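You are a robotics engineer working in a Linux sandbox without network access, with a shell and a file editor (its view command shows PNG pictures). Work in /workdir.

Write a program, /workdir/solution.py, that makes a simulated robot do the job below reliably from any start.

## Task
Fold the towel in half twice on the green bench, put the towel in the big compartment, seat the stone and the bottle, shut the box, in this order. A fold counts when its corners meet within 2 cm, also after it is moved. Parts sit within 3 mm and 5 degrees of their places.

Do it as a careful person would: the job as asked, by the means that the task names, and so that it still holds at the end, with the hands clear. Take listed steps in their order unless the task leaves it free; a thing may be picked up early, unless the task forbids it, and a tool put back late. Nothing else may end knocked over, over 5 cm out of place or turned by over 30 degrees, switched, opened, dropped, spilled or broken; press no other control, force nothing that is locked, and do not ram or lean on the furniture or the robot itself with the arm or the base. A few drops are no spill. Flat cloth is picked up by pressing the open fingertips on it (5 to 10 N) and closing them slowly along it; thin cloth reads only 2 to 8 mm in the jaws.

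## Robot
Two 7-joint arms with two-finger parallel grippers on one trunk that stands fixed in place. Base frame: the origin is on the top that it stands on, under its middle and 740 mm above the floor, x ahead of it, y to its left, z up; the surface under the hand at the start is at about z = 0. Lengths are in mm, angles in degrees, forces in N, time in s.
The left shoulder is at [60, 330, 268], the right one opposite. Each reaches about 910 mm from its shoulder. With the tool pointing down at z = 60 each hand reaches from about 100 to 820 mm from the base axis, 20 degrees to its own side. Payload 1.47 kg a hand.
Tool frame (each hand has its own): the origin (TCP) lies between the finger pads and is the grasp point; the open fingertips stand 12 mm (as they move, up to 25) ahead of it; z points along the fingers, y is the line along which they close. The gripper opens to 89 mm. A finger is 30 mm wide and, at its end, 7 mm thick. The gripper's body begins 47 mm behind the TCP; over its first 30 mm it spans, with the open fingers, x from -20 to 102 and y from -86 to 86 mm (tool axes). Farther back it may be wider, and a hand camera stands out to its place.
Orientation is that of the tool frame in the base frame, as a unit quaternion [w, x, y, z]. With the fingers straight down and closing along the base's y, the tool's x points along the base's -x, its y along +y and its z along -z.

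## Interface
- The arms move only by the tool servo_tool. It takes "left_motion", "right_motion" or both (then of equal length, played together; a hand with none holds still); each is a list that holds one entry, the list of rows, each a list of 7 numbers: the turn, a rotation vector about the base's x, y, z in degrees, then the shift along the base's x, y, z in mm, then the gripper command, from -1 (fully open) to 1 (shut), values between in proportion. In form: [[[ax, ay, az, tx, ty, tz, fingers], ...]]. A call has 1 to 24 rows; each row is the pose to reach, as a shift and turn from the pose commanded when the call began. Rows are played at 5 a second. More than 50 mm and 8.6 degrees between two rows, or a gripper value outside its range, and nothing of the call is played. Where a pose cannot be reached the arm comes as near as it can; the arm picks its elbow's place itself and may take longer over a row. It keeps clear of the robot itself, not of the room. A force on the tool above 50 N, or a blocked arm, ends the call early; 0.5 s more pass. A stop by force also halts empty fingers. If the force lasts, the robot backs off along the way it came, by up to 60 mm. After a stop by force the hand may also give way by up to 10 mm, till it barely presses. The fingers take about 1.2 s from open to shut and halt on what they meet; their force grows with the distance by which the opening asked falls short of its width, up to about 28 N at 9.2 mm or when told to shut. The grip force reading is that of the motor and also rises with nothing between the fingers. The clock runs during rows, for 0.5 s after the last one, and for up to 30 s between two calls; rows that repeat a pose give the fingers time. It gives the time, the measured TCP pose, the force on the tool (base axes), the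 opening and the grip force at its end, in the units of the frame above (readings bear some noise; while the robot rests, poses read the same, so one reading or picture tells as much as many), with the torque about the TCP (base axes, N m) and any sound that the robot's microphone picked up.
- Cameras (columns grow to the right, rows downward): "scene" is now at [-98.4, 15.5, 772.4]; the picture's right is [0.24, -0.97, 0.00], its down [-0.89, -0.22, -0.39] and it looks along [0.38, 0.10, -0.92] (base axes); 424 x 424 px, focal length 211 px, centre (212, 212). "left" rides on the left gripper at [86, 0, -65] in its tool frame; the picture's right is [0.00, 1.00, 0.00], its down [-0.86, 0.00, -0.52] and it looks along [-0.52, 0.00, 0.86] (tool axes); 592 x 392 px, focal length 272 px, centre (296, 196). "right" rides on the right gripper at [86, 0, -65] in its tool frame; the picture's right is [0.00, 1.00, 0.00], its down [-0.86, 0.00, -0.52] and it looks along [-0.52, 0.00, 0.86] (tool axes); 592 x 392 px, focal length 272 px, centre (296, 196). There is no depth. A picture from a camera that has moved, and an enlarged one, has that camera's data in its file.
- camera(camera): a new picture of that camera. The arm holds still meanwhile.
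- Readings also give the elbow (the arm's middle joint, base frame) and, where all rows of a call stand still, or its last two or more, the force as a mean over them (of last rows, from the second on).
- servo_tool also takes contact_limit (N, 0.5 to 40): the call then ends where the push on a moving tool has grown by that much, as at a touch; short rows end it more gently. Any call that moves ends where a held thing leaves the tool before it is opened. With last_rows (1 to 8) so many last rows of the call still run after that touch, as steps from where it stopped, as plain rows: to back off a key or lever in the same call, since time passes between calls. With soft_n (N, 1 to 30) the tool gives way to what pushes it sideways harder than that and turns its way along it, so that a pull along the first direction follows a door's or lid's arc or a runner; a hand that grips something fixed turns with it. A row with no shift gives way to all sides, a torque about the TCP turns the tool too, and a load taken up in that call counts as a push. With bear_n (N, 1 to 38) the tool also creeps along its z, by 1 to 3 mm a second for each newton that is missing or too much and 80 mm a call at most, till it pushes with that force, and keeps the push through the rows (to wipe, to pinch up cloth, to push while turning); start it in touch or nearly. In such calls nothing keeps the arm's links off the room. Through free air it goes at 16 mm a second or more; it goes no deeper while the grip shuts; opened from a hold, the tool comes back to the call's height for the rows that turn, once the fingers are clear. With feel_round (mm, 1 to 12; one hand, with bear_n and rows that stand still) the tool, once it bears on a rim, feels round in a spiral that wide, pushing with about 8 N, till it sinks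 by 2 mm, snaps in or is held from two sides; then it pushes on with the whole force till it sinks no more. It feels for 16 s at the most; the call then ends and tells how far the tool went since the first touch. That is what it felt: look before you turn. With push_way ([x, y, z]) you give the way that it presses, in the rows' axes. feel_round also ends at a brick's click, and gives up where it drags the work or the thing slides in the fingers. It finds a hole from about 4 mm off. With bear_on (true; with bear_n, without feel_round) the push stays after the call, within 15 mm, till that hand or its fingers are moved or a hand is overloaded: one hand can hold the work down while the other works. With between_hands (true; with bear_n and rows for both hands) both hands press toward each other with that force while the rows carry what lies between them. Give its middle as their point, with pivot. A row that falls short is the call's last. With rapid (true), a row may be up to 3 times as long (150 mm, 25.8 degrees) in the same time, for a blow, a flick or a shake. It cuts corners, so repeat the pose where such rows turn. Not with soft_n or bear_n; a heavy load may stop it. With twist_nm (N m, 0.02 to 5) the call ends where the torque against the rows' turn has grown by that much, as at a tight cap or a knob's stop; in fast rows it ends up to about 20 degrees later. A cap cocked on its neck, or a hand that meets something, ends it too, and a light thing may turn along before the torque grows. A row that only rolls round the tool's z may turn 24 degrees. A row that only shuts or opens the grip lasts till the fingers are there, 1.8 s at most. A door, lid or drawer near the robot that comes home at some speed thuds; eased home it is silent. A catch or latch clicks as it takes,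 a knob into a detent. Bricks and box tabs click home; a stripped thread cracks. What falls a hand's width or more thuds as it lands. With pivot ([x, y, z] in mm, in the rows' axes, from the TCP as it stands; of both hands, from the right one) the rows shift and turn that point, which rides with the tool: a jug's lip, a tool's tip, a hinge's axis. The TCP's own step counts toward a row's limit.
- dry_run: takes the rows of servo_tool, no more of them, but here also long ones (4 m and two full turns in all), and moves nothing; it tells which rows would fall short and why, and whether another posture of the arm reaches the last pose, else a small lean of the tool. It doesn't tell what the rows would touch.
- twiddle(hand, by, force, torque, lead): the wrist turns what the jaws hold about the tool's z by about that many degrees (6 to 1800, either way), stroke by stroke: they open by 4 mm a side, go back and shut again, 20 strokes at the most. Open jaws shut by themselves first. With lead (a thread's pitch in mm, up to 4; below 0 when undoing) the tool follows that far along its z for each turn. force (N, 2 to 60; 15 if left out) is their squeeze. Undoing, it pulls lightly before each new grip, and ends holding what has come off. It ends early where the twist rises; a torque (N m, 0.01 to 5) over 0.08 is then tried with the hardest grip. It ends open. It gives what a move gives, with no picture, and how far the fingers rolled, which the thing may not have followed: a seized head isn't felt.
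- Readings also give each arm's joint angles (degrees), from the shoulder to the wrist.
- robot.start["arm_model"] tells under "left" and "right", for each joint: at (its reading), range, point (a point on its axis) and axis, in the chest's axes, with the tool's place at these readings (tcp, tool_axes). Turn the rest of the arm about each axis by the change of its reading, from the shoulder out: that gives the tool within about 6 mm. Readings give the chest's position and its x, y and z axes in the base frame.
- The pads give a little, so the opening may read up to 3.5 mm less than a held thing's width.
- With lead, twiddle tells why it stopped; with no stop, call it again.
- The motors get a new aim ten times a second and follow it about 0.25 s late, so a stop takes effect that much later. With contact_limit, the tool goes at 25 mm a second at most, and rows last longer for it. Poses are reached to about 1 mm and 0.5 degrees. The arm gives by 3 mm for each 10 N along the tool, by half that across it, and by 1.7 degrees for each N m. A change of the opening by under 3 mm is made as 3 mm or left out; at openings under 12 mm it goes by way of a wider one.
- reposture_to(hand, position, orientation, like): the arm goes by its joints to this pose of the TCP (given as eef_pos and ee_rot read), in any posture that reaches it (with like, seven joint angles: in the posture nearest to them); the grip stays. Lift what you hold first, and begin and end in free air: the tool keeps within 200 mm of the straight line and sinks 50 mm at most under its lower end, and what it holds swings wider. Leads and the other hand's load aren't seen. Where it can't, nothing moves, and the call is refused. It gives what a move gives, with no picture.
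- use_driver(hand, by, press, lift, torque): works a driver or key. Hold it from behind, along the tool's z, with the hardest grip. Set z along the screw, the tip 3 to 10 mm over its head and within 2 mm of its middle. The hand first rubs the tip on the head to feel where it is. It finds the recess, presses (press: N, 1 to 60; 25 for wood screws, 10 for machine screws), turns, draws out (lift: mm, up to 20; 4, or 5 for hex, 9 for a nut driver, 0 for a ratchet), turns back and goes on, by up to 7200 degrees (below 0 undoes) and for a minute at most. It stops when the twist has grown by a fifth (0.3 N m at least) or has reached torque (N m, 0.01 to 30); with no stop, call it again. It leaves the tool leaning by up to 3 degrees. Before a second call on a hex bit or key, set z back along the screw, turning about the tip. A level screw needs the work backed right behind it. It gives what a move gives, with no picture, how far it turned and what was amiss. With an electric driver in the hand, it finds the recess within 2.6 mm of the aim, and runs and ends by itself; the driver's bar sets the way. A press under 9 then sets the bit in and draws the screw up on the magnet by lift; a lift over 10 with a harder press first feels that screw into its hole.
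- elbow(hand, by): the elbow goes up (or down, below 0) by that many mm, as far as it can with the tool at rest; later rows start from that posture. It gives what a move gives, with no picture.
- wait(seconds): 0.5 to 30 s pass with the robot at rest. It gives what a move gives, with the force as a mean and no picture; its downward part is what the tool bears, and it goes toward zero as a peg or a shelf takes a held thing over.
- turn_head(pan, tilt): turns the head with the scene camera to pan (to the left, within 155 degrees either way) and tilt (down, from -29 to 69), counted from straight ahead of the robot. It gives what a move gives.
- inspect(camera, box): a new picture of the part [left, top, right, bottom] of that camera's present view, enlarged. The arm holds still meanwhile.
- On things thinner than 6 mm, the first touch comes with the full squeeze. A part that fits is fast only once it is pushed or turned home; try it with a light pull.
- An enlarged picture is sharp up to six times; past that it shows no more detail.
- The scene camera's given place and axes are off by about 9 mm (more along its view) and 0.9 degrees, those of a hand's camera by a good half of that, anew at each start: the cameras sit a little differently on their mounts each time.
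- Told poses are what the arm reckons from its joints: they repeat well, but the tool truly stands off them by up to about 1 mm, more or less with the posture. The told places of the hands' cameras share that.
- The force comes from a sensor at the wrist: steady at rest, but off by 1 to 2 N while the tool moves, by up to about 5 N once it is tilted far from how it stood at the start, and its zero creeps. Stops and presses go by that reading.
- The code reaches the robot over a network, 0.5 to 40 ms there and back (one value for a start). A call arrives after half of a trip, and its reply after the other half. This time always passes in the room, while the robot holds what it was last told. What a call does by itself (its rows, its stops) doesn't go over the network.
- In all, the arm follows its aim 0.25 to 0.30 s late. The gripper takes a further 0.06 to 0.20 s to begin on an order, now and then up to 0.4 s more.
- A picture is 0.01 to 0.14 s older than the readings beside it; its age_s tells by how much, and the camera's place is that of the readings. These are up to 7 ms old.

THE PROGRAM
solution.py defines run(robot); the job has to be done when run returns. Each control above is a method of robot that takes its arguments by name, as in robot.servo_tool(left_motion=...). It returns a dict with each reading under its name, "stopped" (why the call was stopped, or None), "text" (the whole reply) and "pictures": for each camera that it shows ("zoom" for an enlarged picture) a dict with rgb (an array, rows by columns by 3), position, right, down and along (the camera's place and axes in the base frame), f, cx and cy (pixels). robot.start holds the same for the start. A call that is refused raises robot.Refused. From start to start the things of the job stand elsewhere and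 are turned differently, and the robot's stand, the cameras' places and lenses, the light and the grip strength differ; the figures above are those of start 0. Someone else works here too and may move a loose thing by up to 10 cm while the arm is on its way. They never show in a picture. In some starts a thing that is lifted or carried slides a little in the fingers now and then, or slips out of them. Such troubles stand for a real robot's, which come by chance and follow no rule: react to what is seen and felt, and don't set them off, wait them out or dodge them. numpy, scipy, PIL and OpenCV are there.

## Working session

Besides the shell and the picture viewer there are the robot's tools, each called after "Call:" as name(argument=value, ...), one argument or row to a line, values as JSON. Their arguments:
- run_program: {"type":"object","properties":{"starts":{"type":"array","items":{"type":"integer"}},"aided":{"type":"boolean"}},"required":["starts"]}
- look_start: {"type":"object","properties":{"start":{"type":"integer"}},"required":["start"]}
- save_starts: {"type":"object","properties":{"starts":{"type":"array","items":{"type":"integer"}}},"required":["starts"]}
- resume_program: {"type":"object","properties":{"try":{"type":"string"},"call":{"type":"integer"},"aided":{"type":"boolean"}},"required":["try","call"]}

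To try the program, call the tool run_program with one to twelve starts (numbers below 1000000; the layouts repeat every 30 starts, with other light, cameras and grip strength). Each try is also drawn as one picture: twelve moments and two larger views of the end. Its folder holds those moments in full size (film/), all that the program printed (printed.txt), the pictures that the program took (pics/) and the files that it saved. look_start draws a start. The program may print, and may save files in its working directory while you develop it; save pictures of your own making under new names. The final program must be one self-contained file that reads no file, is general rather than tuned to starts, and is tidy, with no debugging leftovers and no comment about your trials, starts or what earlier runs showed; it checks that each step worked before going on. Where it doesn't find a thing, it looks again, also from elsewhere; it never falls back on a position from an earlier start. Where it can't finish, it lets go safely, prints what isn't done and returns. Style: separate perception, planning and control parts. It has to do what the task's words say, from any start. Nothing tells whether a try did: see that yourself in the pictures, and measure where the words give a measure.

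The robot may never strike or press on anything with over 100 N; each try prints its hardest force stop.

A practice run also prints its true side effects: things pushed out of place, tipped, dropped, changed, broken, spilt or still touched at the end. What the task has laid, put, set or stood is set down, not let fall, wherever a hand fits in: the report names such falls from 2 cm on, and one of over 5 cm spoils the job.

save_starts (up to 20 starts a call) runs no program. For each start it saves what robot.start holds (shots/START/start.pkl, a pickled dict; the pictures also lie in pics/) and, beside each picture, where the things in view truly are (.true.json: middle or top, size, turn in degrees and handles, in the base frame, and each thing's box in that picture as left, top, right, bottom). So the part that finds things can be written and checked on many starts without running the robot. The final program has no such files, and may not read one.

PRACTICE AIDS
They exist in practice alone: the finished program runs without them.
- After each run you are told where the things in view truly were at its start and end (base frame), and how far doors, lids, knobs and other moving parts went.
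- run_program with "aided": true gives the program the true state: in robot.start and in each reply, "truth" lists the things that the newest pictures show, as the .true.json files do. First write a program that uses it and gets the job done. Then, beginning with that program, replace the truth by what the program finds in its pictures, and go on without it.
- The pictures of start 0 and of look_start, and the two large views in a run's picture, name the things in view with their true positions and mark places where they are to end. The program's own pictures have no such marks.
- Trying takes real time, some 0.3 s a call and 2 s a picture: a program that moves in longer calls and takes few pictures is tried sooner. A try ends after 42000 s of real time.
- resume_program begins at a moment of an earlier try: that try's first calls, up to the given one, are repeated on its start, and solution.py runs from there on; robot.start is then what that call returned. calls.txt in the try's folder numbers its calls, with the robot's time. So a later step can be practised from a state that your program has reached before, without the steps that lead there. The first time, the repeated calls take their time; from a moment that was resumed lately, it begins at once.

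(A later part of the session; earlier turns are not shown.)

Call:
run_program(
  starts=[34,36,37,33,64,66,67,63],
  aided=true,
)

```text
start 34: the program ran to its end; ended at 358 s after 246 calls; force stops 0; side effects: shop towel is still touched; picture: runs/166_start34/film.png
truly, at the start (base frame, mm): towel middle [258.0, -100.0, 17.0], its own corners [[274.0, -101.0, 1.0], [311.0, -44.0, 6.0], [302.0, -35.0, 6.0], [199.0, -192.0, 1.0]], 26% lying open; green bench top [172.0, -148.0, 0.0], turned 93.0 degrees; big compartment top [274.0, 177.0, 6.0], turned -132.0 degrees; cleaning kit box middle [297.0, 156.0, 31.0], turned -132.0 degrees; oilstone middle [435.0, -209.0, 13.0], turned 27.0 degrees; dropper bottle middle [230.0, -328.0, 23.0], turned -27.0 degrees; kit box lid middle [255.0, -597.0, 20.0], turned 80.0 degrees
truly, at the end (base frame, mm): towel middle [387.0, -76.0, 264.0], its own corners [[399.0, -134.0, 242.0], [353.0, -7.0, 80.0], [446.0, -87.0, 161.0], [414.0, -75.0, 452.0]], 17% lying open; green bench top [172.0, -148.0, 0.0], turned 93.0 degrees; big compartment top [274.0, 177.0, 6.0], turned -132.0 degrees; cleaning kit box middle [297.0, 156.0, 31.0], turned -132.0 degrees; oilstone middle [435.0, -209.0, 13.0], turned 27.0 degrees; dropper bottle middle [230.0, -328.0, 23.0], turned -27.0 degrees; kit box lid middle [255.0, -597.0, 20.0], turned 80.0 degrees; blue plug middle [384.0, 825.0, 7.0], turned -177.0 degrees
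shift|shift|shift|shift|shift|!T is not in fingers|spread|384|10|min

start 36: the program ran to its end; ended at 152 s after 100 calls; force stops 0; side effects: shop towel is still touched; picture: runs/166_start36/film.png
truly, at the start (base frame, mm): towel middle [362.0, -228.0, 15.0], its own corners [[379.0, -208.0, 1.0], [401.0, -161.0, 12.0], [402.0, -211.0, 26.0], [313.0, -344.0, 1.0]], 28% lying open; green bench top [199.0, -209.0, 0.0], turned 96.0 degrees; big compartment top [193.0, 124.0, 6.0], turned -162.0 degrees; cleaning kit box middle [203.0, 95.0, 31.0], turned -162.0 degrees; oilstone middle [477.0, -340.0, 13.0], turned -31.0 degrees; dropper bottle middle [473.0, -469.0, 23.0], turned -20.0 degrees; kit box lid middle [307.0, -517.0, 20.0], turned 172.0 degrees
truly, at the end (base frame, mm): towel middle [384.0, -105.0, 269.0], its own corners [[390.0, -83.0, 158.0], [364.0, -146.0, 79.0], [398.0, -166.0, 248.0], [407.0, -116.0, 457.0]], 14% lying open; green bench top [199.0, -209.0, 0.0], turned 96.0 degrees; big compartment top [193.0, 124.0, 6.0], turned -162.0 degrees; cleaning kit box middle [203.0, 95.0, 31.0], turned -162.0 degrees; oilstone middle [477.0, -340.0, 13.0], turned -31.0 degrees; dropper bottle middle [473.0, -469.0, 23.0], turned -20.0 degrees; kit box lid middle [307.0, -517.0, 20.0], turned 172.0 degrees
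shift|382|3|min

start 37: the program ran to its end; ended at 131 s after 80 calls; force stops 0; side effects: shop towel is still touched; picture: runs/166_start37/film.png
truly, at the start (base frame, mm): towel middle [245.0, 151.0, 14.0], its own corners [[224.0, 144.0, 1.0], [199.0, 108.0, 24.0], [198.0, 90.0, 19.0], [312.0, 257.0, 1.0]], 29% lying open; green bench top [304.0, 104.0, 0.0], turned -94.0 degrees; big compartment top [284.0, -271.0, 6.0], turned -39.0 degrees; cleaning kit box middle [303.0, -247.0, 31.0], turned -39.0 degrees; oilstone middle [70.0, 151.0, 13.0], turned 37.0 degrees; kit box lid middle [407.0, 464.0, 20.0], turned -141.0 degrees
truly, at the end (base frame, mm): towel middle [387.0, 16.0, 267.0], its own corners [[390.0, 26.0, 156.0], [387.0, 1.0, 73.0], [379.0, -31.0, 242.0], [404.0, 1.0, 457.0]], 14% lying open; green bench top [304.0, 104.0, 0.0], turned -94.0 degrees; big compartment top [284.0, -271.0, 6.0], turned -39.0 degrees; cleaning kit box middle [303.0, -247.0, 31.0], turned -39.0 degrees; oilstone middle [70.0, 151.0, 13.0], turned 37.0 degrees; kit box lid middle [407.0, 464.0, 20.0], turned -141.0 degrees; red plug middle [64.0, -849.0, 7.0], turned -4.0 degrees
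384|3|min

start 33: the program ran to its end; ended at 192 s after 125 calls; force stops 0; side effects: shop towel is still touched; picture: runs/166_start33/film.png
truly, at the start (base frame, mm): towel middle [317.0, -187.0, 16.0], its own corners [[339.0, -185.0, 1.0], [356.0, -121.0, 7.0], [337.0, -122.0, 7.0], [261.0, -284.0, 1.0]], 29% lying open; green bench top [196.0, -212.0, 0.0], turned 95.0 degrees; big compartment top [252.0, 51.0, 6.0], turned -15.0 degrees; cleaning kit box middle [260.0, 81.0, 31.0], turned -15.0 degrees; oilstone middle [355.0, -324.0, 13.0], turned -89.0 degrees; dropper bottle middle [453.0, -502.0, 23.0], turned -139.0 degrees; kit box lid middle [170.0, -620.0, 20.0], turned -135.0 degrees
truly, at the end (base frame, mm): towel middle [386.0, -12.0, 268.0], its own corners [[395.0, 0.0, 159.0], [359.0, -66.0, 79.0], [419.0, 64.0, 253.0], [414.0, -19.0, 455.0]], 15% lying open; green bench top [196.0, -212.0, 0.0], turned 95.0 degrees; big compartment top [252.0, 51.0, 6.0], turned -15.0 degrees; cleaning kit box middle [260.0, 81.0, 31.0], turned -15.0 degrees; oilstone middle [355.0, -324.0, 13.0], turned -89.0 degrees; dropper bottle middle [453.0, -502.0, 23.0], turned -139.0 degrees; kit box lid middle [170.0, -620.0, 20.0], turned -135.0 degrees
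shift|shift|383|4|min

start 64: the program ran to its end; ended at 420 s after 284 calls; force stops 0; side effects: shop towel is still touched; picture: runs/166_start64/film.png
truly, at the start (base frame, mm): towel middle [258.0, -100.0, 17.0], its own corners [[274.0, -101.0, 1.0], [311.0, -44.0, 6.0], [302.0, -35.0, 6.0], [199.0, -192.0, 1.0]], 26% lying open; green bench top [172.0, -148.0, 0.0], turned 93.0 degrees; big compartment top [274.0, 177.0, 6.0], turned -132.0 degrees; cleaning kit box middle [297.0, 156.0, 31.0], turned -132.0 degrees; oilstone middle [435.0, -209.0, 13.0], turned 27.0 degrees; dropper bottle middle [230.0, -328.0, 23.0], turned -27.0 degrees; kit box lid middle [255.0, -597.0, 20.0], turned 80.0 degrees
truly, at the end (base frame, mm): towel middle [387.0, -96.0, 266.0], its own corners [[430.0, -70.0, 237.0], [412.0, -114.0, 462.0], [453.0, -97.0, 168.0], [357.0, -121.0, 79.0]], 17% lying open; green bench top [172.0, -148.0, 0.0], turned 93.0 degrees; big compartment top [274.0, 177.0, 6.0], turned -132.0 degrees; cleaning kit box middle [297.0, 156.0, 31.0], turned -132.0 degrees; oilstone middle [435.0, -209.0, 13.0], turned 27.0 degrees; dropper bottle middle [230.0, -328.0, 23.0], turned -27.0 degrees; kit box lid middle [255.0, -597.0, 20.0], turned 80.0 degrees
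shift|shift|shift|shift|shift|spread|!T is not where it was|!T is not where it was|spread|387|11|min

start 66: the program ran to its end; ended at 111 s after 70 calls; force stops 0; side effects: shop towel is still touched; picture: runs/166_start66/film.png
truly, at the start (base frame, mm): towel middle [362.0, -228.0, 15.0], its own corners [[379.0, -208.0, 1.0], [401.0, -161.0, 12.0], [402.0, -211.0, 26.0], [313.0, -344.0, 1.0]], 28% lying open; green bench top [199.0, -209.0, 0.0], turned 96.0 degrees; big compartment top [193.0, 124.0, 6.0], turned -162.0 degrees; cleaning kit box middle [203.0, 95.0, 31.0], turned -162.0 degrees; oilstone middle [477.0, -340.0, 13.0], turned -31.0 degrees; dropper bottle middle [473.0, -469.0, 23.0], turned -20.0 degrees; kit box lid middle [307.0, -517.0, 20.0], turned 172.0 degrees
truly, at the end (base frame, mm): towel middle [386.0, -76.0, 269.0], its own corners [[403.0, -109.0, 237.0], [355.0, -34.0, 77.0], [419.0, -54.0, 163.0], [412.0, -70.0, 451.0]], 16% lying open; green bench top [199.0, -209.0, 0.0], turned 96.0 degrees; big compartment top [193.0, 124.0, 6.0], turned -162.0 degrees; cleaning kit box middle [203.0, 95.0, 31.0], turned -162.0 degrees; oilstone middle [477.0, -340.0, 13.0], turned -31.0 degrees; dropper bottle middle [473.0, -469.0, 23.0], turned -20.0 degrees; kit box lid middle [307.0, -517.0, 20.0], turned 172.0 degrees; yellow plug middle [205.0, 757.0, 7.0], turned -174.0 degrees; red plug middle [284.0, 770.0, 7.0], turned -174.0 degrees; blue plug middle [364.0, 772.0, 7.0], turned -174.0 degrees
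380|3|min

start 67: the program ran to its end; ended at 125 s after 75 calls; force stops 0; side effects: shop towel is still touched; picture: runs/166_start67/film.png
truly, at the start (base frame, mm): towel middle [245.0, 151.0, 14.0], its own corners [[224.0, 144.0, 1.0], [199.0, 108.0, 24.0], [198.0, 90.0, 19.0], [312.0, 257.0, 1.0]], 29% lying open; green bench top [304.0, 104.0, 0.0], turned -94.0 degrees; big compartment top [284.0, -271.0, 6.0], turned -39.0 degrees; cleaning kit box middle [303.0, -247.0, 31.0], turned -39.0 degrees; oilstone middle [70.0, 151.0, 13.0], turned 37.0 degrees; kit box lid middle [407.0, 464.0, 20.0], turned -141.0 degrees
truly, at the end (base frame, mm): towel middle [383.0, 19.0, 267.0], its own corners [[393.0, 24.0, 158.0], [352.0, -8.0, 75.0], [380.0, -45.0, 247.0], [403.0, 0.0, 458.0]], 13% lying open; green bench top [304.0, 104.0, 0.0], turned -94.0 degrees; big compartment top [284.0, -271.0, 6.0], turned -39.0 degrees; cleaning kit box middle [303.0, -247.0, 31.0], turned -39.0 degrees; oilstone middle [70.0, 151.0, 13.0], turned 37.0 degrees; kit box lid middle [407.0, 464.0, 20.0], turned -141.0 degrees; red plug middle [64.0, -849.0, 7.0], turned -4.0 degrees
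386|3|min

start 63: the program ran to its end; ended at 460 s after 283 calls; force stops 0; side effects: none; picture: runs/166_start63/film.png
truly, at the start (base frame, mm): towel middle [317.0, -187.0, 16.0], its own corners [[339.0, -185.0, 1.0], [356.0, -121.0, 7.0], [337.0, -122.0, 7.0], [261.0, -284.0, 1.0]], 29% lying open; green bench top [196.0, -212.0, 0.0], turned 95.0 degrees; big compartment top [252.0, 51.0, 6.0], turned -15.0 degrees; cleaning kit box middle [260.0, 81.0, 31.0], turned -15.0 degrees; oilstone middle [355.0, -324.0, 13.0], turned -89.0 degrees; dropper bottle middle [453.0, -502.0, 23.0], turned -139.0 degrees; kit box lid middle [170.0, -620.0, 20.0], turned -135.0 degrees
truly, at the end (base frame, mm): towel middle [317.0, -187.0, 16.0], its own corners [[339.0, -185.0, 1.0], [356.0, -121.0, 7.0], [337.0, -122.0, 7.0], [261.0, -284.0, 1.0]], 29% lying open; green bench top [196.0, -212.0, 0.0], turned 95.0 degrees; big compartment top [252.0, 51.0, 6.0], turned -15.0 degrees; cleaning kit box middle [260.0, 81.0, 31.0], turned -15.0 degrees; oilstone middle [355.0, -324.0, 13.0], turned -89.0 degrees; dropper bottle middle [453.0, -502.0, 23.0], turned -139.0 degrees; kit box lid middle [170.0, -620.0, 20.0], turned -135.0 degrees
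Not done: fold the towel and put it in the box; seat the stone; seat the bottle; shut the box (the towel is not in the fingers).
!T is not in fingers|!T is not in fingers|!T is not in fingers|!T is not where it was|!T is not in fingers|!T is not where it was|!T is not in fingers|!T is not in fingers|189|7|min
```

```bash
cd /workdir && python3 dev/ho.py 166; grep -E "COURSE|pinch|bitten|TROUBLE" runs/166_start63/log.txt | cut -c1-170 | head -8
```

```text
166_33 bitten [(2.4, 28.3)] | FLAP 3 [ -3.4 -23.6 19.3]
166_34 bitten [(0.0, 22.6)] | bitten [(4.1, 5.5)] | bitten [(2.7, 8.4)] | FLAP 3 [-6.7 23.8 16.1]
166_36 bitten [(2.7, 3.0)] | FLAP 3 [ -0.4 -16.8 26.1]
166_37 bitten [(3.0, 3.3)] | FLAP 3 [ -0. -14.1 29.1]
166_63 bitten [(0.0, 20.9)] | bitten [(0.0, 20.2)] | bitten [(0.0, 22.8)] | bitten [(0.0, 22.8)] | bitten [(0.0, 22.5)] | bitten [(0.0, 22.5)]
166_64 bitten [(2.4, 27.9)] | bitten [(2.4, 27.9)] | bitten [(2.4, 27.7)] | FLAP 1 [ 4.4 -21.8 24. ]
166_66 bitten [(2.8, 4.4)] | FLAP 3 [-6.9 22.2 21.3]
166_67 bitten [(2.3, 28.2)] | FLAP 3 [ 0.3 -12.6 30.1]
[55 70s] COURSE Stroke(kind='spread', offsets=(0.0,), width=150.0, length=325.0) (Jaw(hand='left', side=-1, twist=0.0),) 109.55 [[534.0, 132.0, 6.0]] [484.  88. -90.]
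[64 97s] bitten [(0.0, 20.9)]
[64 97s] TROUBLE the towel is not in the fingers
[84 126s] COURSE Stroke(kind='spread', offsets=(0.0,), width=150.0, length=325.0) (Jaw(hand='right', side=-1, twist=0.0),) 109.55 [[586.0, -495.0, 3.0]] [ 550. -374.  105
[92 148s] bitten [(0.0, 20.2)]
[92 148s] TROUBLE the towel is not in the fingers
[113 172s] COURSE Stroke(kind='spread', offsets=(0.0,), width=150.0, length=325.0) (Jaw(hand='right', side=-1, twist=0.0),) 109.55 [[491.0, -802.0, -86.0]] [ 550. -374.  
[121 195s] bitten [(0.0, 22.8)]
```

View /workdir/dev/m.png

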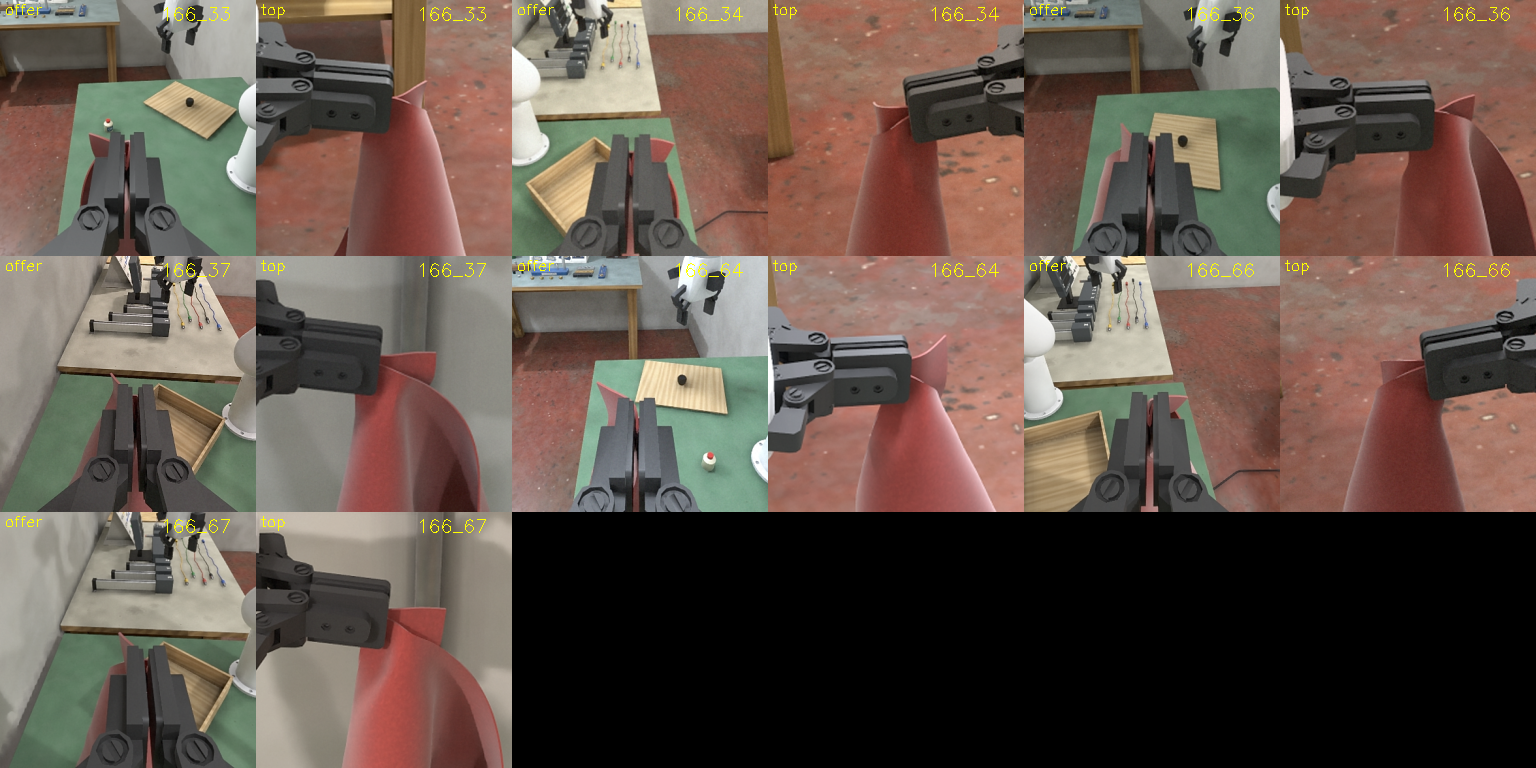

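```bash
cd /workdir && python3 - <<'E'
import sys; sys.path.insert(0,'dev')
from ed import *
between('g_strokes.py','''    `hem` is 1 if the hem''','''    def holding(self)''','''    The runner offers the corner with the pinched hem on top, so that it stands out from the fingertips as an
    upright flap: slanting ahead if `flap` is 1, else backwards. Its hand is then rolled by `roll`.
    """
    top: np.ndarray
    runner: str
    flap: int
    roll: float = 0.0

    @classmethod
    def after(cls, pinch, jaw, top):
        return cls(top, jaw.hand, -pinch.side * SIDES[jaw.hand], -180.0 * (pinch.side == jaw.side))

    @property
    def holder(self):
        return other(self.runner)

    def pose(self, hand, out, down, lean, roll=0.0):
        """A hand with its fingertips out to its own side and down from the top, and its wrist leaning to that side."""
        axes = tool_axes(90 * SIDES[hand], lean) @ turn(2, SIDES[hand] * roll)
        return Pose(self.top + (0.0, SIDES[hand] * out, -down) - tip_length(3.0) * axes[:, 2], axes)

    def offering(self, out):
        return self.pose(self.runner, out, 20.0, 85.0, self.roll)

    def taking(self, depth, slant=42.0, reach=31.0):
        """The holder's fingertips `depth` under the corner of a flap that stands off the runner's line by `slant`."""
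        side = SIDES[self.holder]
        corner = reach * direction(side * (90 - self.flap * slant))
        return self.pose(self.holder, 0.0, 24.0 + depth, 0.0, self.flap * (slant + 8 - 90) - 90).shifted(at_height(corner, 0.0))

''')
sub('g_strokes.py','90.0 * (self.hem - 1))','90.0 * (self.flap - 1))')
sub('g_strokes.py','90 * (self.hem - 1)) *','90 * (self.flap - 1)) *')
sub('g_strokes.py','Meeting(self.top, stance[0].hand, -hold.stroke.side * stance[0].side)','Meeting.after(hold.stroke, stance[0], self.top)')
between('g_strokes.py','''        """The ways to put a hand on the bite.''','''        return [(Jaw(hand, side),)''','')
between('i_unfurl.py','''        arms.grip({holder: 48.0})''','''        if not self._clamp(holder)''','''        arms.grip({holder: 36.0})
        place.travel(holder, meeting.taking(-70.0, reach=60.0))
        self._move({holder: meeting.taking(-15.0)})
        peek("offer", meeting)
        self._move({holder: meeting.taking(CORNER_DEPTH)}, 10.0)
        peek("around", meeting)
        arms.grip({holder: 14.0}, rows=3)
''')
E
grep -n "^HANDS" src/a_head.py; sed -i 's/^HANDS = .*/&\nSIDES = {"left": 1, "right": -1}/' src/a_head.py; grep -n "SIDES" src/[a-f]*.py src/[h-k]*.py | head
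python3 dev/build.py; cat > dev/t1.py <<'E'
from air import *
for r in HANDS[:1]:
  for flap in (1,-1):
    for top in ((390,0),(340,90),(340,-90),(390,90),(390,-90)):
        m=Meeting(np.r_[top,480.],r,flap); h=m.holder; o=[]
        for roll in (0,-180):
            m.roll=roll; q=upright_posture(r,m.offering(0)); o+=[int(mg(r,q)),int(q[6])]
        m.roll=0; q=upright_posture(r,m.offering(0))
        for p in (m.taking(-70,reach=60),m.taking(21),m.holding()):
            qq=upright_posture(h,p); o+=['|',int(mg(h,qq)),int(qq[6]),int(arms_gap({r:q,h:qq}))]
        t=m.taking(21); print(r,flap,top,*o,t.axes[:,0].round(2),(t.point-m.top).round())
E
cd dev && python3 t1.py
```

```text
20:HANDS = ("left", "right")
src/a_head.py:21:SIDES = {"left": 1, "right": -1}Traceback (most recent call last):
  File "/workdir/dev/t1.py", line 10, in <module>
    qq=upright_posture(h,p); o+=['|',int(mg(h,qq)),int(qq[6]),int(arms_gap({r:q,h:qq}))]
                                                   ~~~^^^^^^^
ValueError: cannot convert float NaN to integer
```

```bash
cd /workdir && python3 - <<'E'
import sys; sys.path.insert(0,'dev')
from ed import *
between('g_strokes.py','''    def taking(self''','''    def holding(self)''','''    def taking(self, away, slant=42.0):
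        """The holder at the corner of a flap that stands off the runner's line by `slant`, or `away` from it."""
        corner = (31.0 + away) * direction(SIDES[self.holder] * (90 - self.flap * slant))
        return self.pose(self.holder, 0.0, 24.0 + CORNER_DEPTH - away / 3, 0.0, self.flap * (slant + 8 - 90) - 90).shifted(at_height(corner, 0.0))

''')
between('i_unfurl.py','''        place.travel(holder, meeting.taking(''','''        peek("around"''','''        place.travel(holder, meeting.taking(90.0))
        peek("offer", meeting)
        self._move({holder: meeting.taking(0.0)}, 15.0)
''')
E
python3 dev/build.py; cat > dev/t1.py <<'E'
from air import *
I=lambda x:int(np.nan_to_num(x,nan=-99))
for r in HANDS[:1]:
  for flap in (1,-1):
    for top in ((390,0),(340,30),(340,0),(340,-90),(390,-45),(390,-120)):
        m=Meeting(np.r_[top,480.],r,flap); h=m.holder; o=[]
        for roll in (0,-180):
            m.roll=roll; q=upright_posture(r,m.offering(0)); o+=[I(mg(r,q)),I(q[6])]
        m.roll=0; q=upright_posture(r,m.offering(0))
        for p in (m.taking(90),m.taking(0),m.holding()):
            qq=upright_posture(h,p); o+=['|',I(mg(h,qq)),I(qq[6]),I(arms_gap({r:q,h:qq}))]
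        t=m.taking(0); print(r,flap,top,*o,t.axes[:,0].round(2),(t.point-m.top).round())
E
cd dev && python3 t1.py
```

```text
left 1 (390, 0) 59 109 59 -70 | 30 70 101 | 59 81 11 | 86 -52 6 [ 0.77 -0.64  0.  ] [ 21. -23. -21.]
left 1 (340, 30) 9 106 9 -73 | 46 76 101 | 68 88 11 | 99 -44 6 [ 0.77 -0.64  0.  ] [ 21. -23. -21.]
left 1 (340, 0) 19 106 19 -73 | 56 73 101 | 83 85 11 | 110 -48 6 [ 0.77 -0.64  0.  ] [ 21. -23. -21.]
left 1 (340, -90) 63 110 63 -69 | 82 62 101 | 114 75 11 | 77 -59 6 [ 0.77 -0.64  0.  ] [ 21. -23. -21.]
left 1 (390, -45) 75 110 75 -69 | 43 65 101 | 78 76 11 | 99 -57 6 [ 0.77 -0.64  0.  ] [ 21. -23. -21.]
left 1 (390, -120) 111 112 111 -67 | 54 56 101 | 102 68 11 | 98 -67 6 [ 0.77 -0.64  0.  ] [ 21. -23. -21.]
left -1 (390, 0) 59 109 59 -70 | 105 3 68 | 79 4 11 | 86 127 6 [0.77 0.64 0.  ] [-21. -23. -21.]
left -1 (340, 30) 9 106 9 -73 | 98 13 68 | 86 12 11 | 99 135 6 [0.77 0.64 0.  ] [-21. -23. -21.]
left -1 (340, 0) 19 106 19 -73 | 84 10 68 | 100 9 11 | 110 131 6 [0.77 0.64 0.  ] [-21. -23. -21.]
left -1 (340, -90) 63 110 63 -69 | 40 -2 68 | 89 0 11 | 77 120 6 [0.77 0.64 0.  ] [-21. -23. -21.]
left -1 (390, -45) 75 110 75 -69 | 85 -1 68 | 98 0 11 | 99 122 6 [0.77 0.64 0.  ] [-21. -23. -21.]
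left -1 (390, -120) 111 112 111 -67 | 55 -14 68 | 105 -8 11 | 98 112 6 [0.77 0.64 0.  ] [-21. -23. -21.]
```

```bash
cd /workdir && sed -n 1,168p src/d_towel.py; grep -n "def find_towel" -A42 src/h_control.py | cut -d- -f2-; grep -n "class View" -A75 src/b_view.py | cut -d- -f2- | sed -n '1,100p'
```

```text
# ======================================================================================
# Perception: the towel
# ======================================================================================

def blurred(image, width):
    return cv2.GaussianBlur(image, (0, 0), float(width))


def grain_of(view, point):
    """The fine pattern that a view shows on things as far away as `point`, with the same contrast all over."""
    pixel = view.pixel_size(point)
    shade = np.log(view.rgb @ np.float32([1.0, 0.6, 0.0]) + 8)
    grain = blurred(shade, 0.7 / pixel) - blurred(shade, 2.5 / pixel)
    return grain / np.sqrt(blurred(grain ** 2, 2.0 / pixel) + 1e-6)


class Relief:
    """The height of what lies on a part of the bench: that at which the grain of several views agrees."""

    LEVELS = np.arange(-6.0, 56.0)

    def __init__(self, views, grid):
        self.grid = grid
        grains = [grain_of(view, at_height(grid.points.mean((0, 1)), 0.0)) for view in views]
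        shown = ([grid.show(view, grain, level) for view, grain in zip(views, grains)] for level in self.LEVELS)
        accord = np.array([np.mean([a * b for a, b in itertools.combinations(sheets, 2)], axis=0) for sheets in shown])
        bare = np.all([grid.show(view, view.material("bench"), 0.0) > 0.99 for view in views], axis=0)
        near, wide = (np.array([blurred(sheet, width / grid.cell) for sheet in accord]) for width in (3.0, 7.0))
        smooth = ndimage.gaussian_filter1d(near + ndimage.maximum_filter1d(wide, 5, axis=0), 0.8, axis=0)
        peak = smooth[1:-1].argmax(0) + 1
        below, best, above = (np.take_along_axis(smooth, peak[None] + step, 0)[0] for step in (-1, 0, 1))
        heights = self.LEVELS[peak] + np.clip((above - below) / np.maximum(4 * best - 2 * below - 2 * above, 1e-6), -1, 1)
        self.heights = ndimage.median_filter(heights, 5) - self._ground(accord, ndimage.binary_erosion(bare, iterations=6))

    def _ground(self, accord, bare):
        """The plane on which the bare bench seems to lie."""
        offsets = self.grid.points - self.grid.points.mean((0, 1))
        terms, sectors = at_height(offsets / 300, 1.0), heading(offsets) // 30
        patches = [patch for patch in (bare & (sectors == sector) for sector in range(-6, 6)) if patch.sum() > 300]
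        profiles = [accord[:13, patch].mean(1) for patch in patches]
        levels = [np.average(self.LEVELS[:13], weights=(profile - 0.6 * profile.max()).clip(1e-9)) for profile in profiles]
        rows = np.reshape([terms[patch].mean(0) for patch in patches], (-1, 3))
        return terms @ least_squares(lambda plane: np.r_[rows @ plane - levels, 0.2 * plane], np.zeros(3), loss="soft_l1", f_scale=0.4).x

    def at(self, points):
        return self.grid.read(self.heights, points)


def crossing(first, second):
    """Where the straight lines through two runs of points meet."""
    (a, u), (b, v) = ((points.mean(0), np.linalg.svd(points - points.mean(0))[2][0]) for points in (first, second))
    return a + u * np.linalg.lstsq(np.stack([u, -v], 1), b - a, rcond=None)[0][0]


@dataclass
class Corner:
    """A corner of the towel's outline; `merit` is near 1 if it is shaped like one of the cloth's own, lying flat."""
    index: int
    point: np.ndarray
    inward: float
    spread: float
    merit: float

    @property
    def frame(self):
        return np.r_[self.point, self.inward]


class Towel:
    """The towel as some views show it from above. Its outline runs anticlockwise with a point every millimetre."""

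    def __init__(self, views, bench):
        self.views = views
        grid = Grid(bench.centre, np.ptp(bench.corners(), axis=0) / 2, 1.25)
        bare, cover = (np.any([grid.show(view, view.material(name), 1.5) > 0.5 for view in views], axis=0) for name in ("bench", "towel"))
        cover = ndimage.binary_opening(cover & ~bare & (bench.distance(grid.points) < -8), iterations=2)
        contours = cv2.findContours(ndimage.binary_dilation(cover).astype(np.uint8), cv2.RETR_EXTERNAL, cv2.CHAIN_APPROX_NONE)[0]
        self.area = max(map(cv2.contourArea, contours), default=0.0) * grid.cell ** 2
        if self.area < 3000:
            raise Trouble("the towel is not in view")
        points = ndimage.gaussian_filter1d(grid.place(max(contours, key=cv2.contourArea)[::-1, 0]), 1.5, axis=0, mode="wrap")
        lengths = np.r_[0, np.cumsum(norm(np.diff(points, axis=0)))]
        self.outline = np.stack([np.interp(np.arange(0, lengths[-1]), lengths, values) for values in points.T], -1)
        self.prism = bounding_rect(self.outline, 50.0)
        self.free = grid.read(bare, self.outline - 4 * direction(self.inward(np.arange(len(self.outline)), 4))) > 0.5

    @cached_property
    def relief(self):
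        low, high = self.outline.min(0), self.outline.max(0)
        return Relief(self.views[:3], Grid((low + high) / 2, (high - low) / 2 + 40, 1.1))

    def at(self, index):
        return self.outline[np.asarray(index, int) % len(self.outline)]

    def inward(self, index, reach=15):
        return heading(left_of(self.at(index + reach) - self.at(index - reach)))

    def depth_inside(self, point):
        return cv2.pointPolygonTest(self.outline.astype(np.float32), tuple(map(float, point[:2])), True)

    def thinness(self, frame):
        """Near 1 if the cloth round a frame is a single layer on the bench."""
        patch = Rect(frame[:2], frame[2], (22.0, 26.0)).lattice(4)
        return 1 / (1 + (max(np.percentile(self.relief.at(patch), 60) - 2.5, 0.0) / 3.5) ** 2)

    def bend(self, index, reach):
        return wrap(self.inward(index + reach // 2 + 2, reach // 2) - self.inward(index - reach // 2 - 2, reach // 2))

    def straight_run(self, index, way):
        """How far the outline runs straight from a corner on, forwards (way 1) or backwards (-1)."""
        for length in range(20, 320, 5):
            points = self.at(index + way * np.arange(5, length))
            if np.abs((points - points[0]) @ left_of(unit(points[-1] - points[0]))).max() > 1.5 + length / 50:
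                break
        return length - 5

    def smooth_run(self, index, way):
        """How far the outline runs from a corner on before it has a kink, as where an edge dives under a fold."""
        lengths = np.arange(25, 320)
        return int(lengths[(np.abs(self.bend(index + way * lengths, 10)) > 33) | (lengths == 319)][0])

    @cached_property
    def corners(self):
        bends = self.bend(np.arange(len(self.outline)), 16)
        corners = []
        for index in np.flatnonzero((bends > 45) & (bends == ndimage.maximum_filter1d(bends, 31, mode="wrap"))):
            runs = [self.straight_run(index, way) for way in (-1, 1)]
            legs = [self.at(index + way * np.arange(5, min(run, 45))) for way, run in zip((-1, 1), runs)]
            point, ways = crossing(*legs), [unit(leg[-1] - leg[0]) for leg in legs]
            angle = np.degrees(np.arccos(ways[0] @ ways[1]))
            faults = [(angle - 90) / (14 if angle > 90 else 40), max(norm(point - self.at(index)) - 3, 0) / 6,
                      *(max(1 - run / 50, 0) for run in runs), 3 * (1 - self.free.take(index + np.arange(-30, 31), mode="wrap").mean())]
            corners.append(Corner(index, point, heading(sum(ways)), angle, 1 / (1 + np.square(faults).sum())))
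        return sorted(corners, key=lambda corner: -corner.merit)

    def corner_near(self, point, inward, reach):
        """The corner that lies near a point and opens about that way, or None."""
        return next((corner for corner in self.corners if corner.merit > 0.1
                     and norm(corner.point - point) < reach and abs(wrap(corner.inward - inward)) < 30), None)

    def seen_from(self, frame):
        return Rect(frame[:2], frame[2], (0, 0)).inward(self.outline)

    def edge_ahead(self, frame, lane):
        """How far ahead of a frame the cloth begins, within `lane` to either side; negative if the frame lies on it."""
        ahead, aside = self.seen_from(frame).T
        facing = np.abs(wrap(self.inward(np.arange(len(ahead)), 6) - frame[2])) < 50
        chosen = self.free & facing & (np.abs(aside) < lane)
        if chosen.sum() < 8:
            raise Trouble("an edge of the towel is not where it should be")
        return np.median(ahead[chosen])

    def square_corner(self, guess):
        """The frame at which two edges would meet; like the `guess`, it faces into the cloth between them."""
        ahead = [self.edge_ahead(placed(placed(guess, 0.0, 0.0, 45 * side), 0.0, -40.0 * side), 25.0) for side in (1, -1)]
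        return placed(guess, (ahead[0] + ahead[1]) / np.sqrt(2), (ahead[0] - ahead[1]) / np.sqrt(2))

    def is_seen_by(self, view):
        """Whether a later view still shows the outline where it was."""
        shift = 8 * direction(self.inward(np.arange(len(self.outline))))
        inner, outer = (view.project(at_height(self.outline + side * shift, 1.5)) for side in (1, -1))
        towel, bench = view.material("towel"), view.material("bench")
        right, wrong = view.sample(towel, inner) * view.sample(bench, outer), view.sample(bench, inner)
        return right @ self.free + 10 > 0.7 * wrong @ self.free


343:    def find_towel(self, near=None):
        """Looks at the towel till nearly all of its outline has been seen against the bench, and then scans it."""
        if near is None:
            self.rest(*HANDS)
            near = Towel([self.overlook()], self.bench).prism.centre
        views = []
        for _ in range(3):
            views.append(self.look_at(at_height(near, 0.0), 500.0, views[-1].pose.point if views else None))
            self.towel = Towel(views, self.bench)
            if (~self.towel.free).sum() < 60:
                break
            near = (self.towel.prism.centre + self.towel.outline[~self.towel.free].mean(0)) / 2
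        self._note(views, [name for name in SEATS if name not in self.things])
        rim = self.towel.outline + 25 * unit(self.towel.outline - self.towel.prism.centre)
        distance = np.clip(1.15 * norm(np.array(self.towel.prism.size)), 360.0, 500.0)
        self.towel = Towel(self.scan(at_height(rim, 5.0), distance) + views * (len(views) > 1), self.bench)
        return self.towel

    def _learn_mount(self, hand):
        """Shows a hand's camera its open fingers before one background after another."""
        self.arms.open(hand)
        for wrist in (0.0, 100.0, -100.0, 50.0, -50.0):
            if len(self.eyes.mounts[hand]) < 3:
                self.go(hand, np.r_[resting_posture(hand)[:6], wrist])
                self.eyes.look(hand)
        self.rest(hand)

    def survey(self):
        self.bench, self.wall = find_bench(self.overlook())
        self.rest(*HANDS)
        for hand in HANDS:
            self._learn_mount(hand)
        self.bench, self.wall = find_bench(self.overlook())
        overview = self.search(["box", "lid"], 5)
        self.eyes.mounts["scene"] = [scene_camera_mount(overview, [self.measure("lid"), self.measure("box")])]
        self.eyes.last["scene"] = self.eyes.last["scene"].mounted(self.eyes.mounts["scene"][0])
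        self.bench, self.wall = find_bench(self.eyes.last["scene"])
        self.search(["stone", "bottle"], 5)
7:class View:
    """One picture with its camera. `mount` corrects the told camera pose: a shift and a turn in its own axes."""

    def __init__(self, picture, mount, bench_tint=None):
        self.rgb = np.asarray(picture["rgb"], np.float32)
        self.linear = self.rgb ** 2 / 255
        self.greenness = self.linear[..., 1] - self.linear[..., 0]
        self.focal = float(picture["f"])
        self.middle = np.array([picture["cx"], picture["cy"]], float) - 0.5
        axes = np.array([picture["right"], picture["down"], picture["along"]], float).T
        self.told = Pose(np.array(picture["position"], float), Rotation.from_matrix(axes).as_matrix())
        self.pose = self.told.then(Pose(mount[:3], turn_matrix(mount[3:])))
        logs = np.log(cv2.GaussianBlur(self.rgb, (0, 0), 0.6) + 4.0)
        colours = np.stack([logs[..., 0] - logs[..., 1], logs[..., 1] - logs[..., 2], logs.mean(-1)], -1)
        self.bench_tint = self._bench_tint(colours, bench_tint)
        self.colours = colours - self.bench_tint

    @staticmethod
    def _bench_tint(colours, earlier):
        green = (colours[..., 0] < -0.15) & (colours[..., 1] > 0.08) & (colours[..., 1] < 0.45) & (colours[..., 2] > 3.5)
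        if green.mean() > 0.03:
            return np.median(colours[green], axis=0)
        return np.array([-0.28, 0.27, 4.6], np.float32) if earlier is None else earlier

    def mounted(self, mount):
        view = copy.copy(self)
        view.pose = self.told.then(Pose(mount[:3], turn_matrix(mount[3:])))
        return view

    def project(self, points):
        local = self.pose.inward(points)
        depth = np.where(local[..., 2:] > 1.0, local[..., 2:], 1e-3)
        return self.middle + self.focal * local[..., :2] / depth

    def rays(self, pixels):
        flat = (np.asarray(pixels, float) - self.middle) / self.focal
        return unit(np.concatenate([flat, np.ones(flat.shape[:-1] + (1,))], -1) @ self.pose.axes.T)

    def on_plane(self, pixels, z):
        rays = self.rays(pixels)
        return self.pose.point + rays * (z - self.pose.point[2]) / np.minimum(rays[..., 2:], -1e-3)

    def holds(self, pixels, border=1.0):
        size = np.array(self.rgb.shape[1::-1]) - 1
        return ((pixels >= border) & (pixels <= size - border)).all(-1)

    def sample(self, image, pixels, outside=0.0):
        pixels = np.clip(pixels, -1e4, 1e4).astype(np.float32)
        sheet = pixels.reshape(-1, pixels.shape[-2], 2)
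        values = cv2.remap(np.asarray(image, np.float32), sheet, None, cv2.INTER_LINEAR,
                           borderMode=cv2.BORDER_CONSTANT, borderValue=(outside,) * 3)
        return values.reshape(pixels.shape[:-1] + np.shape(image)[2:])

    def pixel_size(self, point):
        return self.pose.inward(point)[..., 2] / self.focal

    def material(self, name):
        """Mask of a material, told by its colour against that of the bench top."""
        red, yellow, light = np.moveaxis(self.colours, -1, 0)
        if name == "bench":
            return (red < 0.14) & (np.abs(yellow) < 0.2)
        if name == "towel":
            return (red > 0.42) & (yellow < -0.04 + 0.1 * (red - 0.9).clip(0)) & (light > -1.7)
        if name == "wood":
            return (red > 0.3) & (red < 0.62) & (yellow > -0.02) & (light > -1.0)
        if name == "stone":
            return (red > 0.58) & (yellow > 0.09) & (light > -1.2)
        if name == "dark":
            return (light < -0.75) & (red > 0.1) & (red < 0.7)
        if name == "finger":
            return ndimage.binary_opening((red > 0.1) & (red < 0.45) & (light < -0.3), iterations=3)
        if name == "grey":
            return (red > 0.14) & (red < 0.42) & (yellow < -0.1)
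        return (red > 0.14) & (red < 0.44) & (yellow < 0.03) & (light > -0.1)
```

```bash
cd /workdir && cat dev/views.py | head -20; grep -E "COURSE|seen" runs/166_start64/log.txt | sed 's/Stroke(kind=//; s/offsets.*Jaw//' | cut -c1-150 | head -12; cd dev; python3 - <<'E'
from views import *
import glob
ims=[]
for f in sorted(glob.glob('../runs/166_start63/v0[0-5]*.pkl')):
    d=pickle.load(open(f,'rb'))
    if d['cam']=='scene' and len(ims)<6:
        v=View(d['pic'],d['mount'],None); ims.append(np.vstack([cv2.resize(np.asarray(d['pic']['rgb']),(256,256)),cv2.resize(np.repeat(255*v.mask('towel')[...,None].astype(np.uint8),3,2),(256,256))])); print(f[-7:],end=' ')
cv2.imwrite('m.png',np.hstack(ims)[...,::-1])
E
```

```text
from truth import *
import pickle,glob,sys,os
np.set_printoptions(precision=2,suppress=True,linewidth=200)
def load(f):
    d=pickle.load(open(f,'rb')); v=View(d['pic'],d['mount']); v.d=d
    v.truth={t['name']:t for t in d['truth'] or []}
    v.tool={h:Pose(np.array(p),np.array(a)) for h,(p,a,w) in d['tool'].items()}; v.width={h:w for h,(p,a,w) in d['tool'].items()}
    v.cam=d['cam']; v.file=f
    return v
def run_views(r):
    return [load(f) for f in sorted(glob.glob(f'/workdir/runs/{r}/v*.pkl'))]
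def true_thing(v,n):
    t=v.truth.get(NAMES[n])
    return t and Thing(n,standing(t['centre'],t['yaw'],t['centre'][2]-t['size'][2]/2))
def save(ims,cols=3,out='/workdir/dev/m.png'):
    h=max(i.shape[0] for i in ims); w=max(i.shape[1] for i in ims)
    ims=[np.pad(i,((0,h-i.shape[0]),(0,w-i.shape[1]),(0,0))) for i in ims]
    while len(ims)%cols: ims.append(np.zeros_like(ims[0]))
    cv2.imwrite(out,np.vstack([np.hstack(ims[i:i+cols]) for i in range(0,len(ims),cols)])[...,::-1])
[51 66s] TOWEL seen  top 61 [[274,-101,1],[311,-44,6],[302,-35,6],[199,-192,1]] 68 188
[51 66s] COURSE 'shift', (hand='left', side=-1, twist=0.0),) 7.25 [[251.0, -106.0, 115.0]] [ 310.9 -136.3  115.2]
[74 101s] TOWEL seen  top 47 [[332,-122,1],[370,-70,8],[361,-57,7],[254,-216,1]] 65 192
[74 101s] COURSE 'shift', (hand='right', side=-1, twist=0.0),) 7.53 [[309.0, -129.0, 116.0]] [ 308.5 -129.   115.9]
[97 129s] TOWEL seen  top 50 [[332,-116,1],[369,-67,6],[359,-58,7],[252,-211,1]] 62 187
[97 129s] COURSE 'shift', (hand='right', side=-1, twist=0.0),) 11.56 [[309.0, -127.0, 117.0]] [ 309.2 -126.5  116.7]
[120 156s] TOWEL seen  top 51 [[329,-109,1],[365,-64,7],[357,-56,8],[252,-209,1]] 58 186
[120 156s] COURSE 'shift', (hand='right', side=-1, twist=0.0),) 6.73 [[307.0, -124.0, 119.0]] [ 306.9 -123.6  119.2]
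[143 184s] TOWEL seen  top 51 [[326,-102,1],[362,-61,7],[354,-52,8],[250,-205,1]] 55 185
[143 184s] COURSE 'shift', (hand='right', side=-1, twist=0.0),) 12.29 [[304.0, -120.0, 119.0]] [ 304.3 -120.3  118.8]
[166 212s] TOWEL seen  top 50 [[324,-99,1],[360,-57,8],[351,-48,9],[249,-202,1]] 56 185
[166 212s] COURSE 'spread', (hand='left', side=-1, twist=0.0),) 109.55 [[252.0, -185.0, 61.0]] [ 286. -286.  120.]Traceback (most recent call last):
  File "<stdin>", line 7, in <module>
AttributeError: 'View' object has no attribute 'mask'
```

```bash
cd /workdir/dev; cat off.py | head -20; python3 - <<'E'
from views import *
import glob
ims=[]
for f in sorted(glob.glob('../runs/166_start63/v0[0-5]*.pkl')):
    v=load(f)
    if v.cam=='scene' and len(ims)<3 or f[-7:-4] in('055','053'):
        m=np.stack([v.material('towel'),v.material('bench'),v.material('wood')],-1).astype(np.uint8)*255
        ims.append(np.vstack([cv2.resize(v.rgb.astype(np.uint8),(300,300)),cv2.resize(m,(300,300))])); print(f[-7:],v.bench_tint,end=' ')
cv2.imwrite('m.png',np.hstack(ims)[...,::-1])
d=pickle.load(open('../runs/166_start63/s055.pkl','rb')); print(d['bench'],d['wall'])
E
grep -n "def find_bench" -A36 ../src/*.py | cut -d- -f3-
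```

```text
from views import *
def room_of(path):
    d=pickle.load(open('/workdir/runs/'+path,'rb')); things={n:Thing(n,Pose(**p)) for n,p in d['things'].items()}
    p,n=d['wall']; return Room(Rect(**d['bench']),[(p+20*n,n)],{k:t.prism for k,t in things.items()},[]),things
002.pkl [-0.33  0.22  4.51] 021.pkl [-0.33  0.22  4.48] 023.pkl [-0.33  0.22  4.48] 053.pkl [-0.32  0.23  4.67] 055.pkl [-0.32  0.23  4.66] {'centre': array([ 245.09, -330.63]), 'yaw': 100.50075817108154, 'size': (1424.0831298828125, 843.6647338867188), 'height': 0.0, 'rim': 0.0} (array([-169.67, -407.51]), array([0.98, 0.18]))
../src/c_edges.py:99:def find_bench(view):
    """The bench top and the wall along one of its long sides, as (point, inward normal)."""
    patches = [view.on_plane(pixels, 0.0)[:, :2] for pixels in blobs(ndimage.binary_opening(view.material("bench")), 40)]
    if not patches:
        raise Trouble("the green bench is not in view")
    band = bounding_rect(patches[0])
    band = replace(band, size=(band.size[0] + 1000, band.size[1] + 60))
    bench = bounding_rect(np.concatenate([points for points in patches if (band.distance(points) < 0).all()]))
    ahead = left_of(direction(bench.yaw))
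    ahead *= np.sign(ahead[0])
    beyond = Rect(bench.centre + ahead * (bench.size[1] / 2 + 70), bench.yaw, (600, 40)).lattice(20)
    floor_ahead = np.median(view.sample(view.colours, view.project(at_height(beyond, 0.0)))[:, 0]) > 0.5
    normal = ahead if floor_ahead else -ahead
    return bench, (bench.centre - normal * bench.size[1] / 2, normal)


def share_of(view, material, points):
    pixels = view.project(points)
    return float(view.sample(view.material(material), pixels).sum() / max(view.holds(pixels).sum(), 1))


def rough_places(view, name, region, rest, floor):
    """(x, y, yaw) at which the thing's outline best covers each patch of its colour within `region`."""
    hull = HULLS[name]
    size = np.ptp(hull, axis=0)
    bench, own = view.material("bench"), view.material(MATERIALS[name])
    body = ~bench & ~view.material("dark") if name == "bottle" and not floor else own
    yaws = np.arange(0, 360, 15) if rest is lying else [0] if name == "bottle" else np.arange(0, 180, 6)
    for pixels in blobs(ndimage.binary_closing(own), 12)[:30]:
        middle = view.on_plane(pixels.mean(0), floor + size[2] / 2)
        share = len(pixels) * view.pixel_size(middle) ** 2 / (size[0] * size[1])
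        if region.distance(middle) > 0 or not 0.15 < share < 4:
            continue
        grid = Grid(view.on_plane(pixels.mean(0), floor), 1.5 * size.max(), size.max() / 40)
        evidence = grid.show(view, 1.0 * body - (~own if floor else bench), floor)
        best = []
        for yaw in yaws:
```

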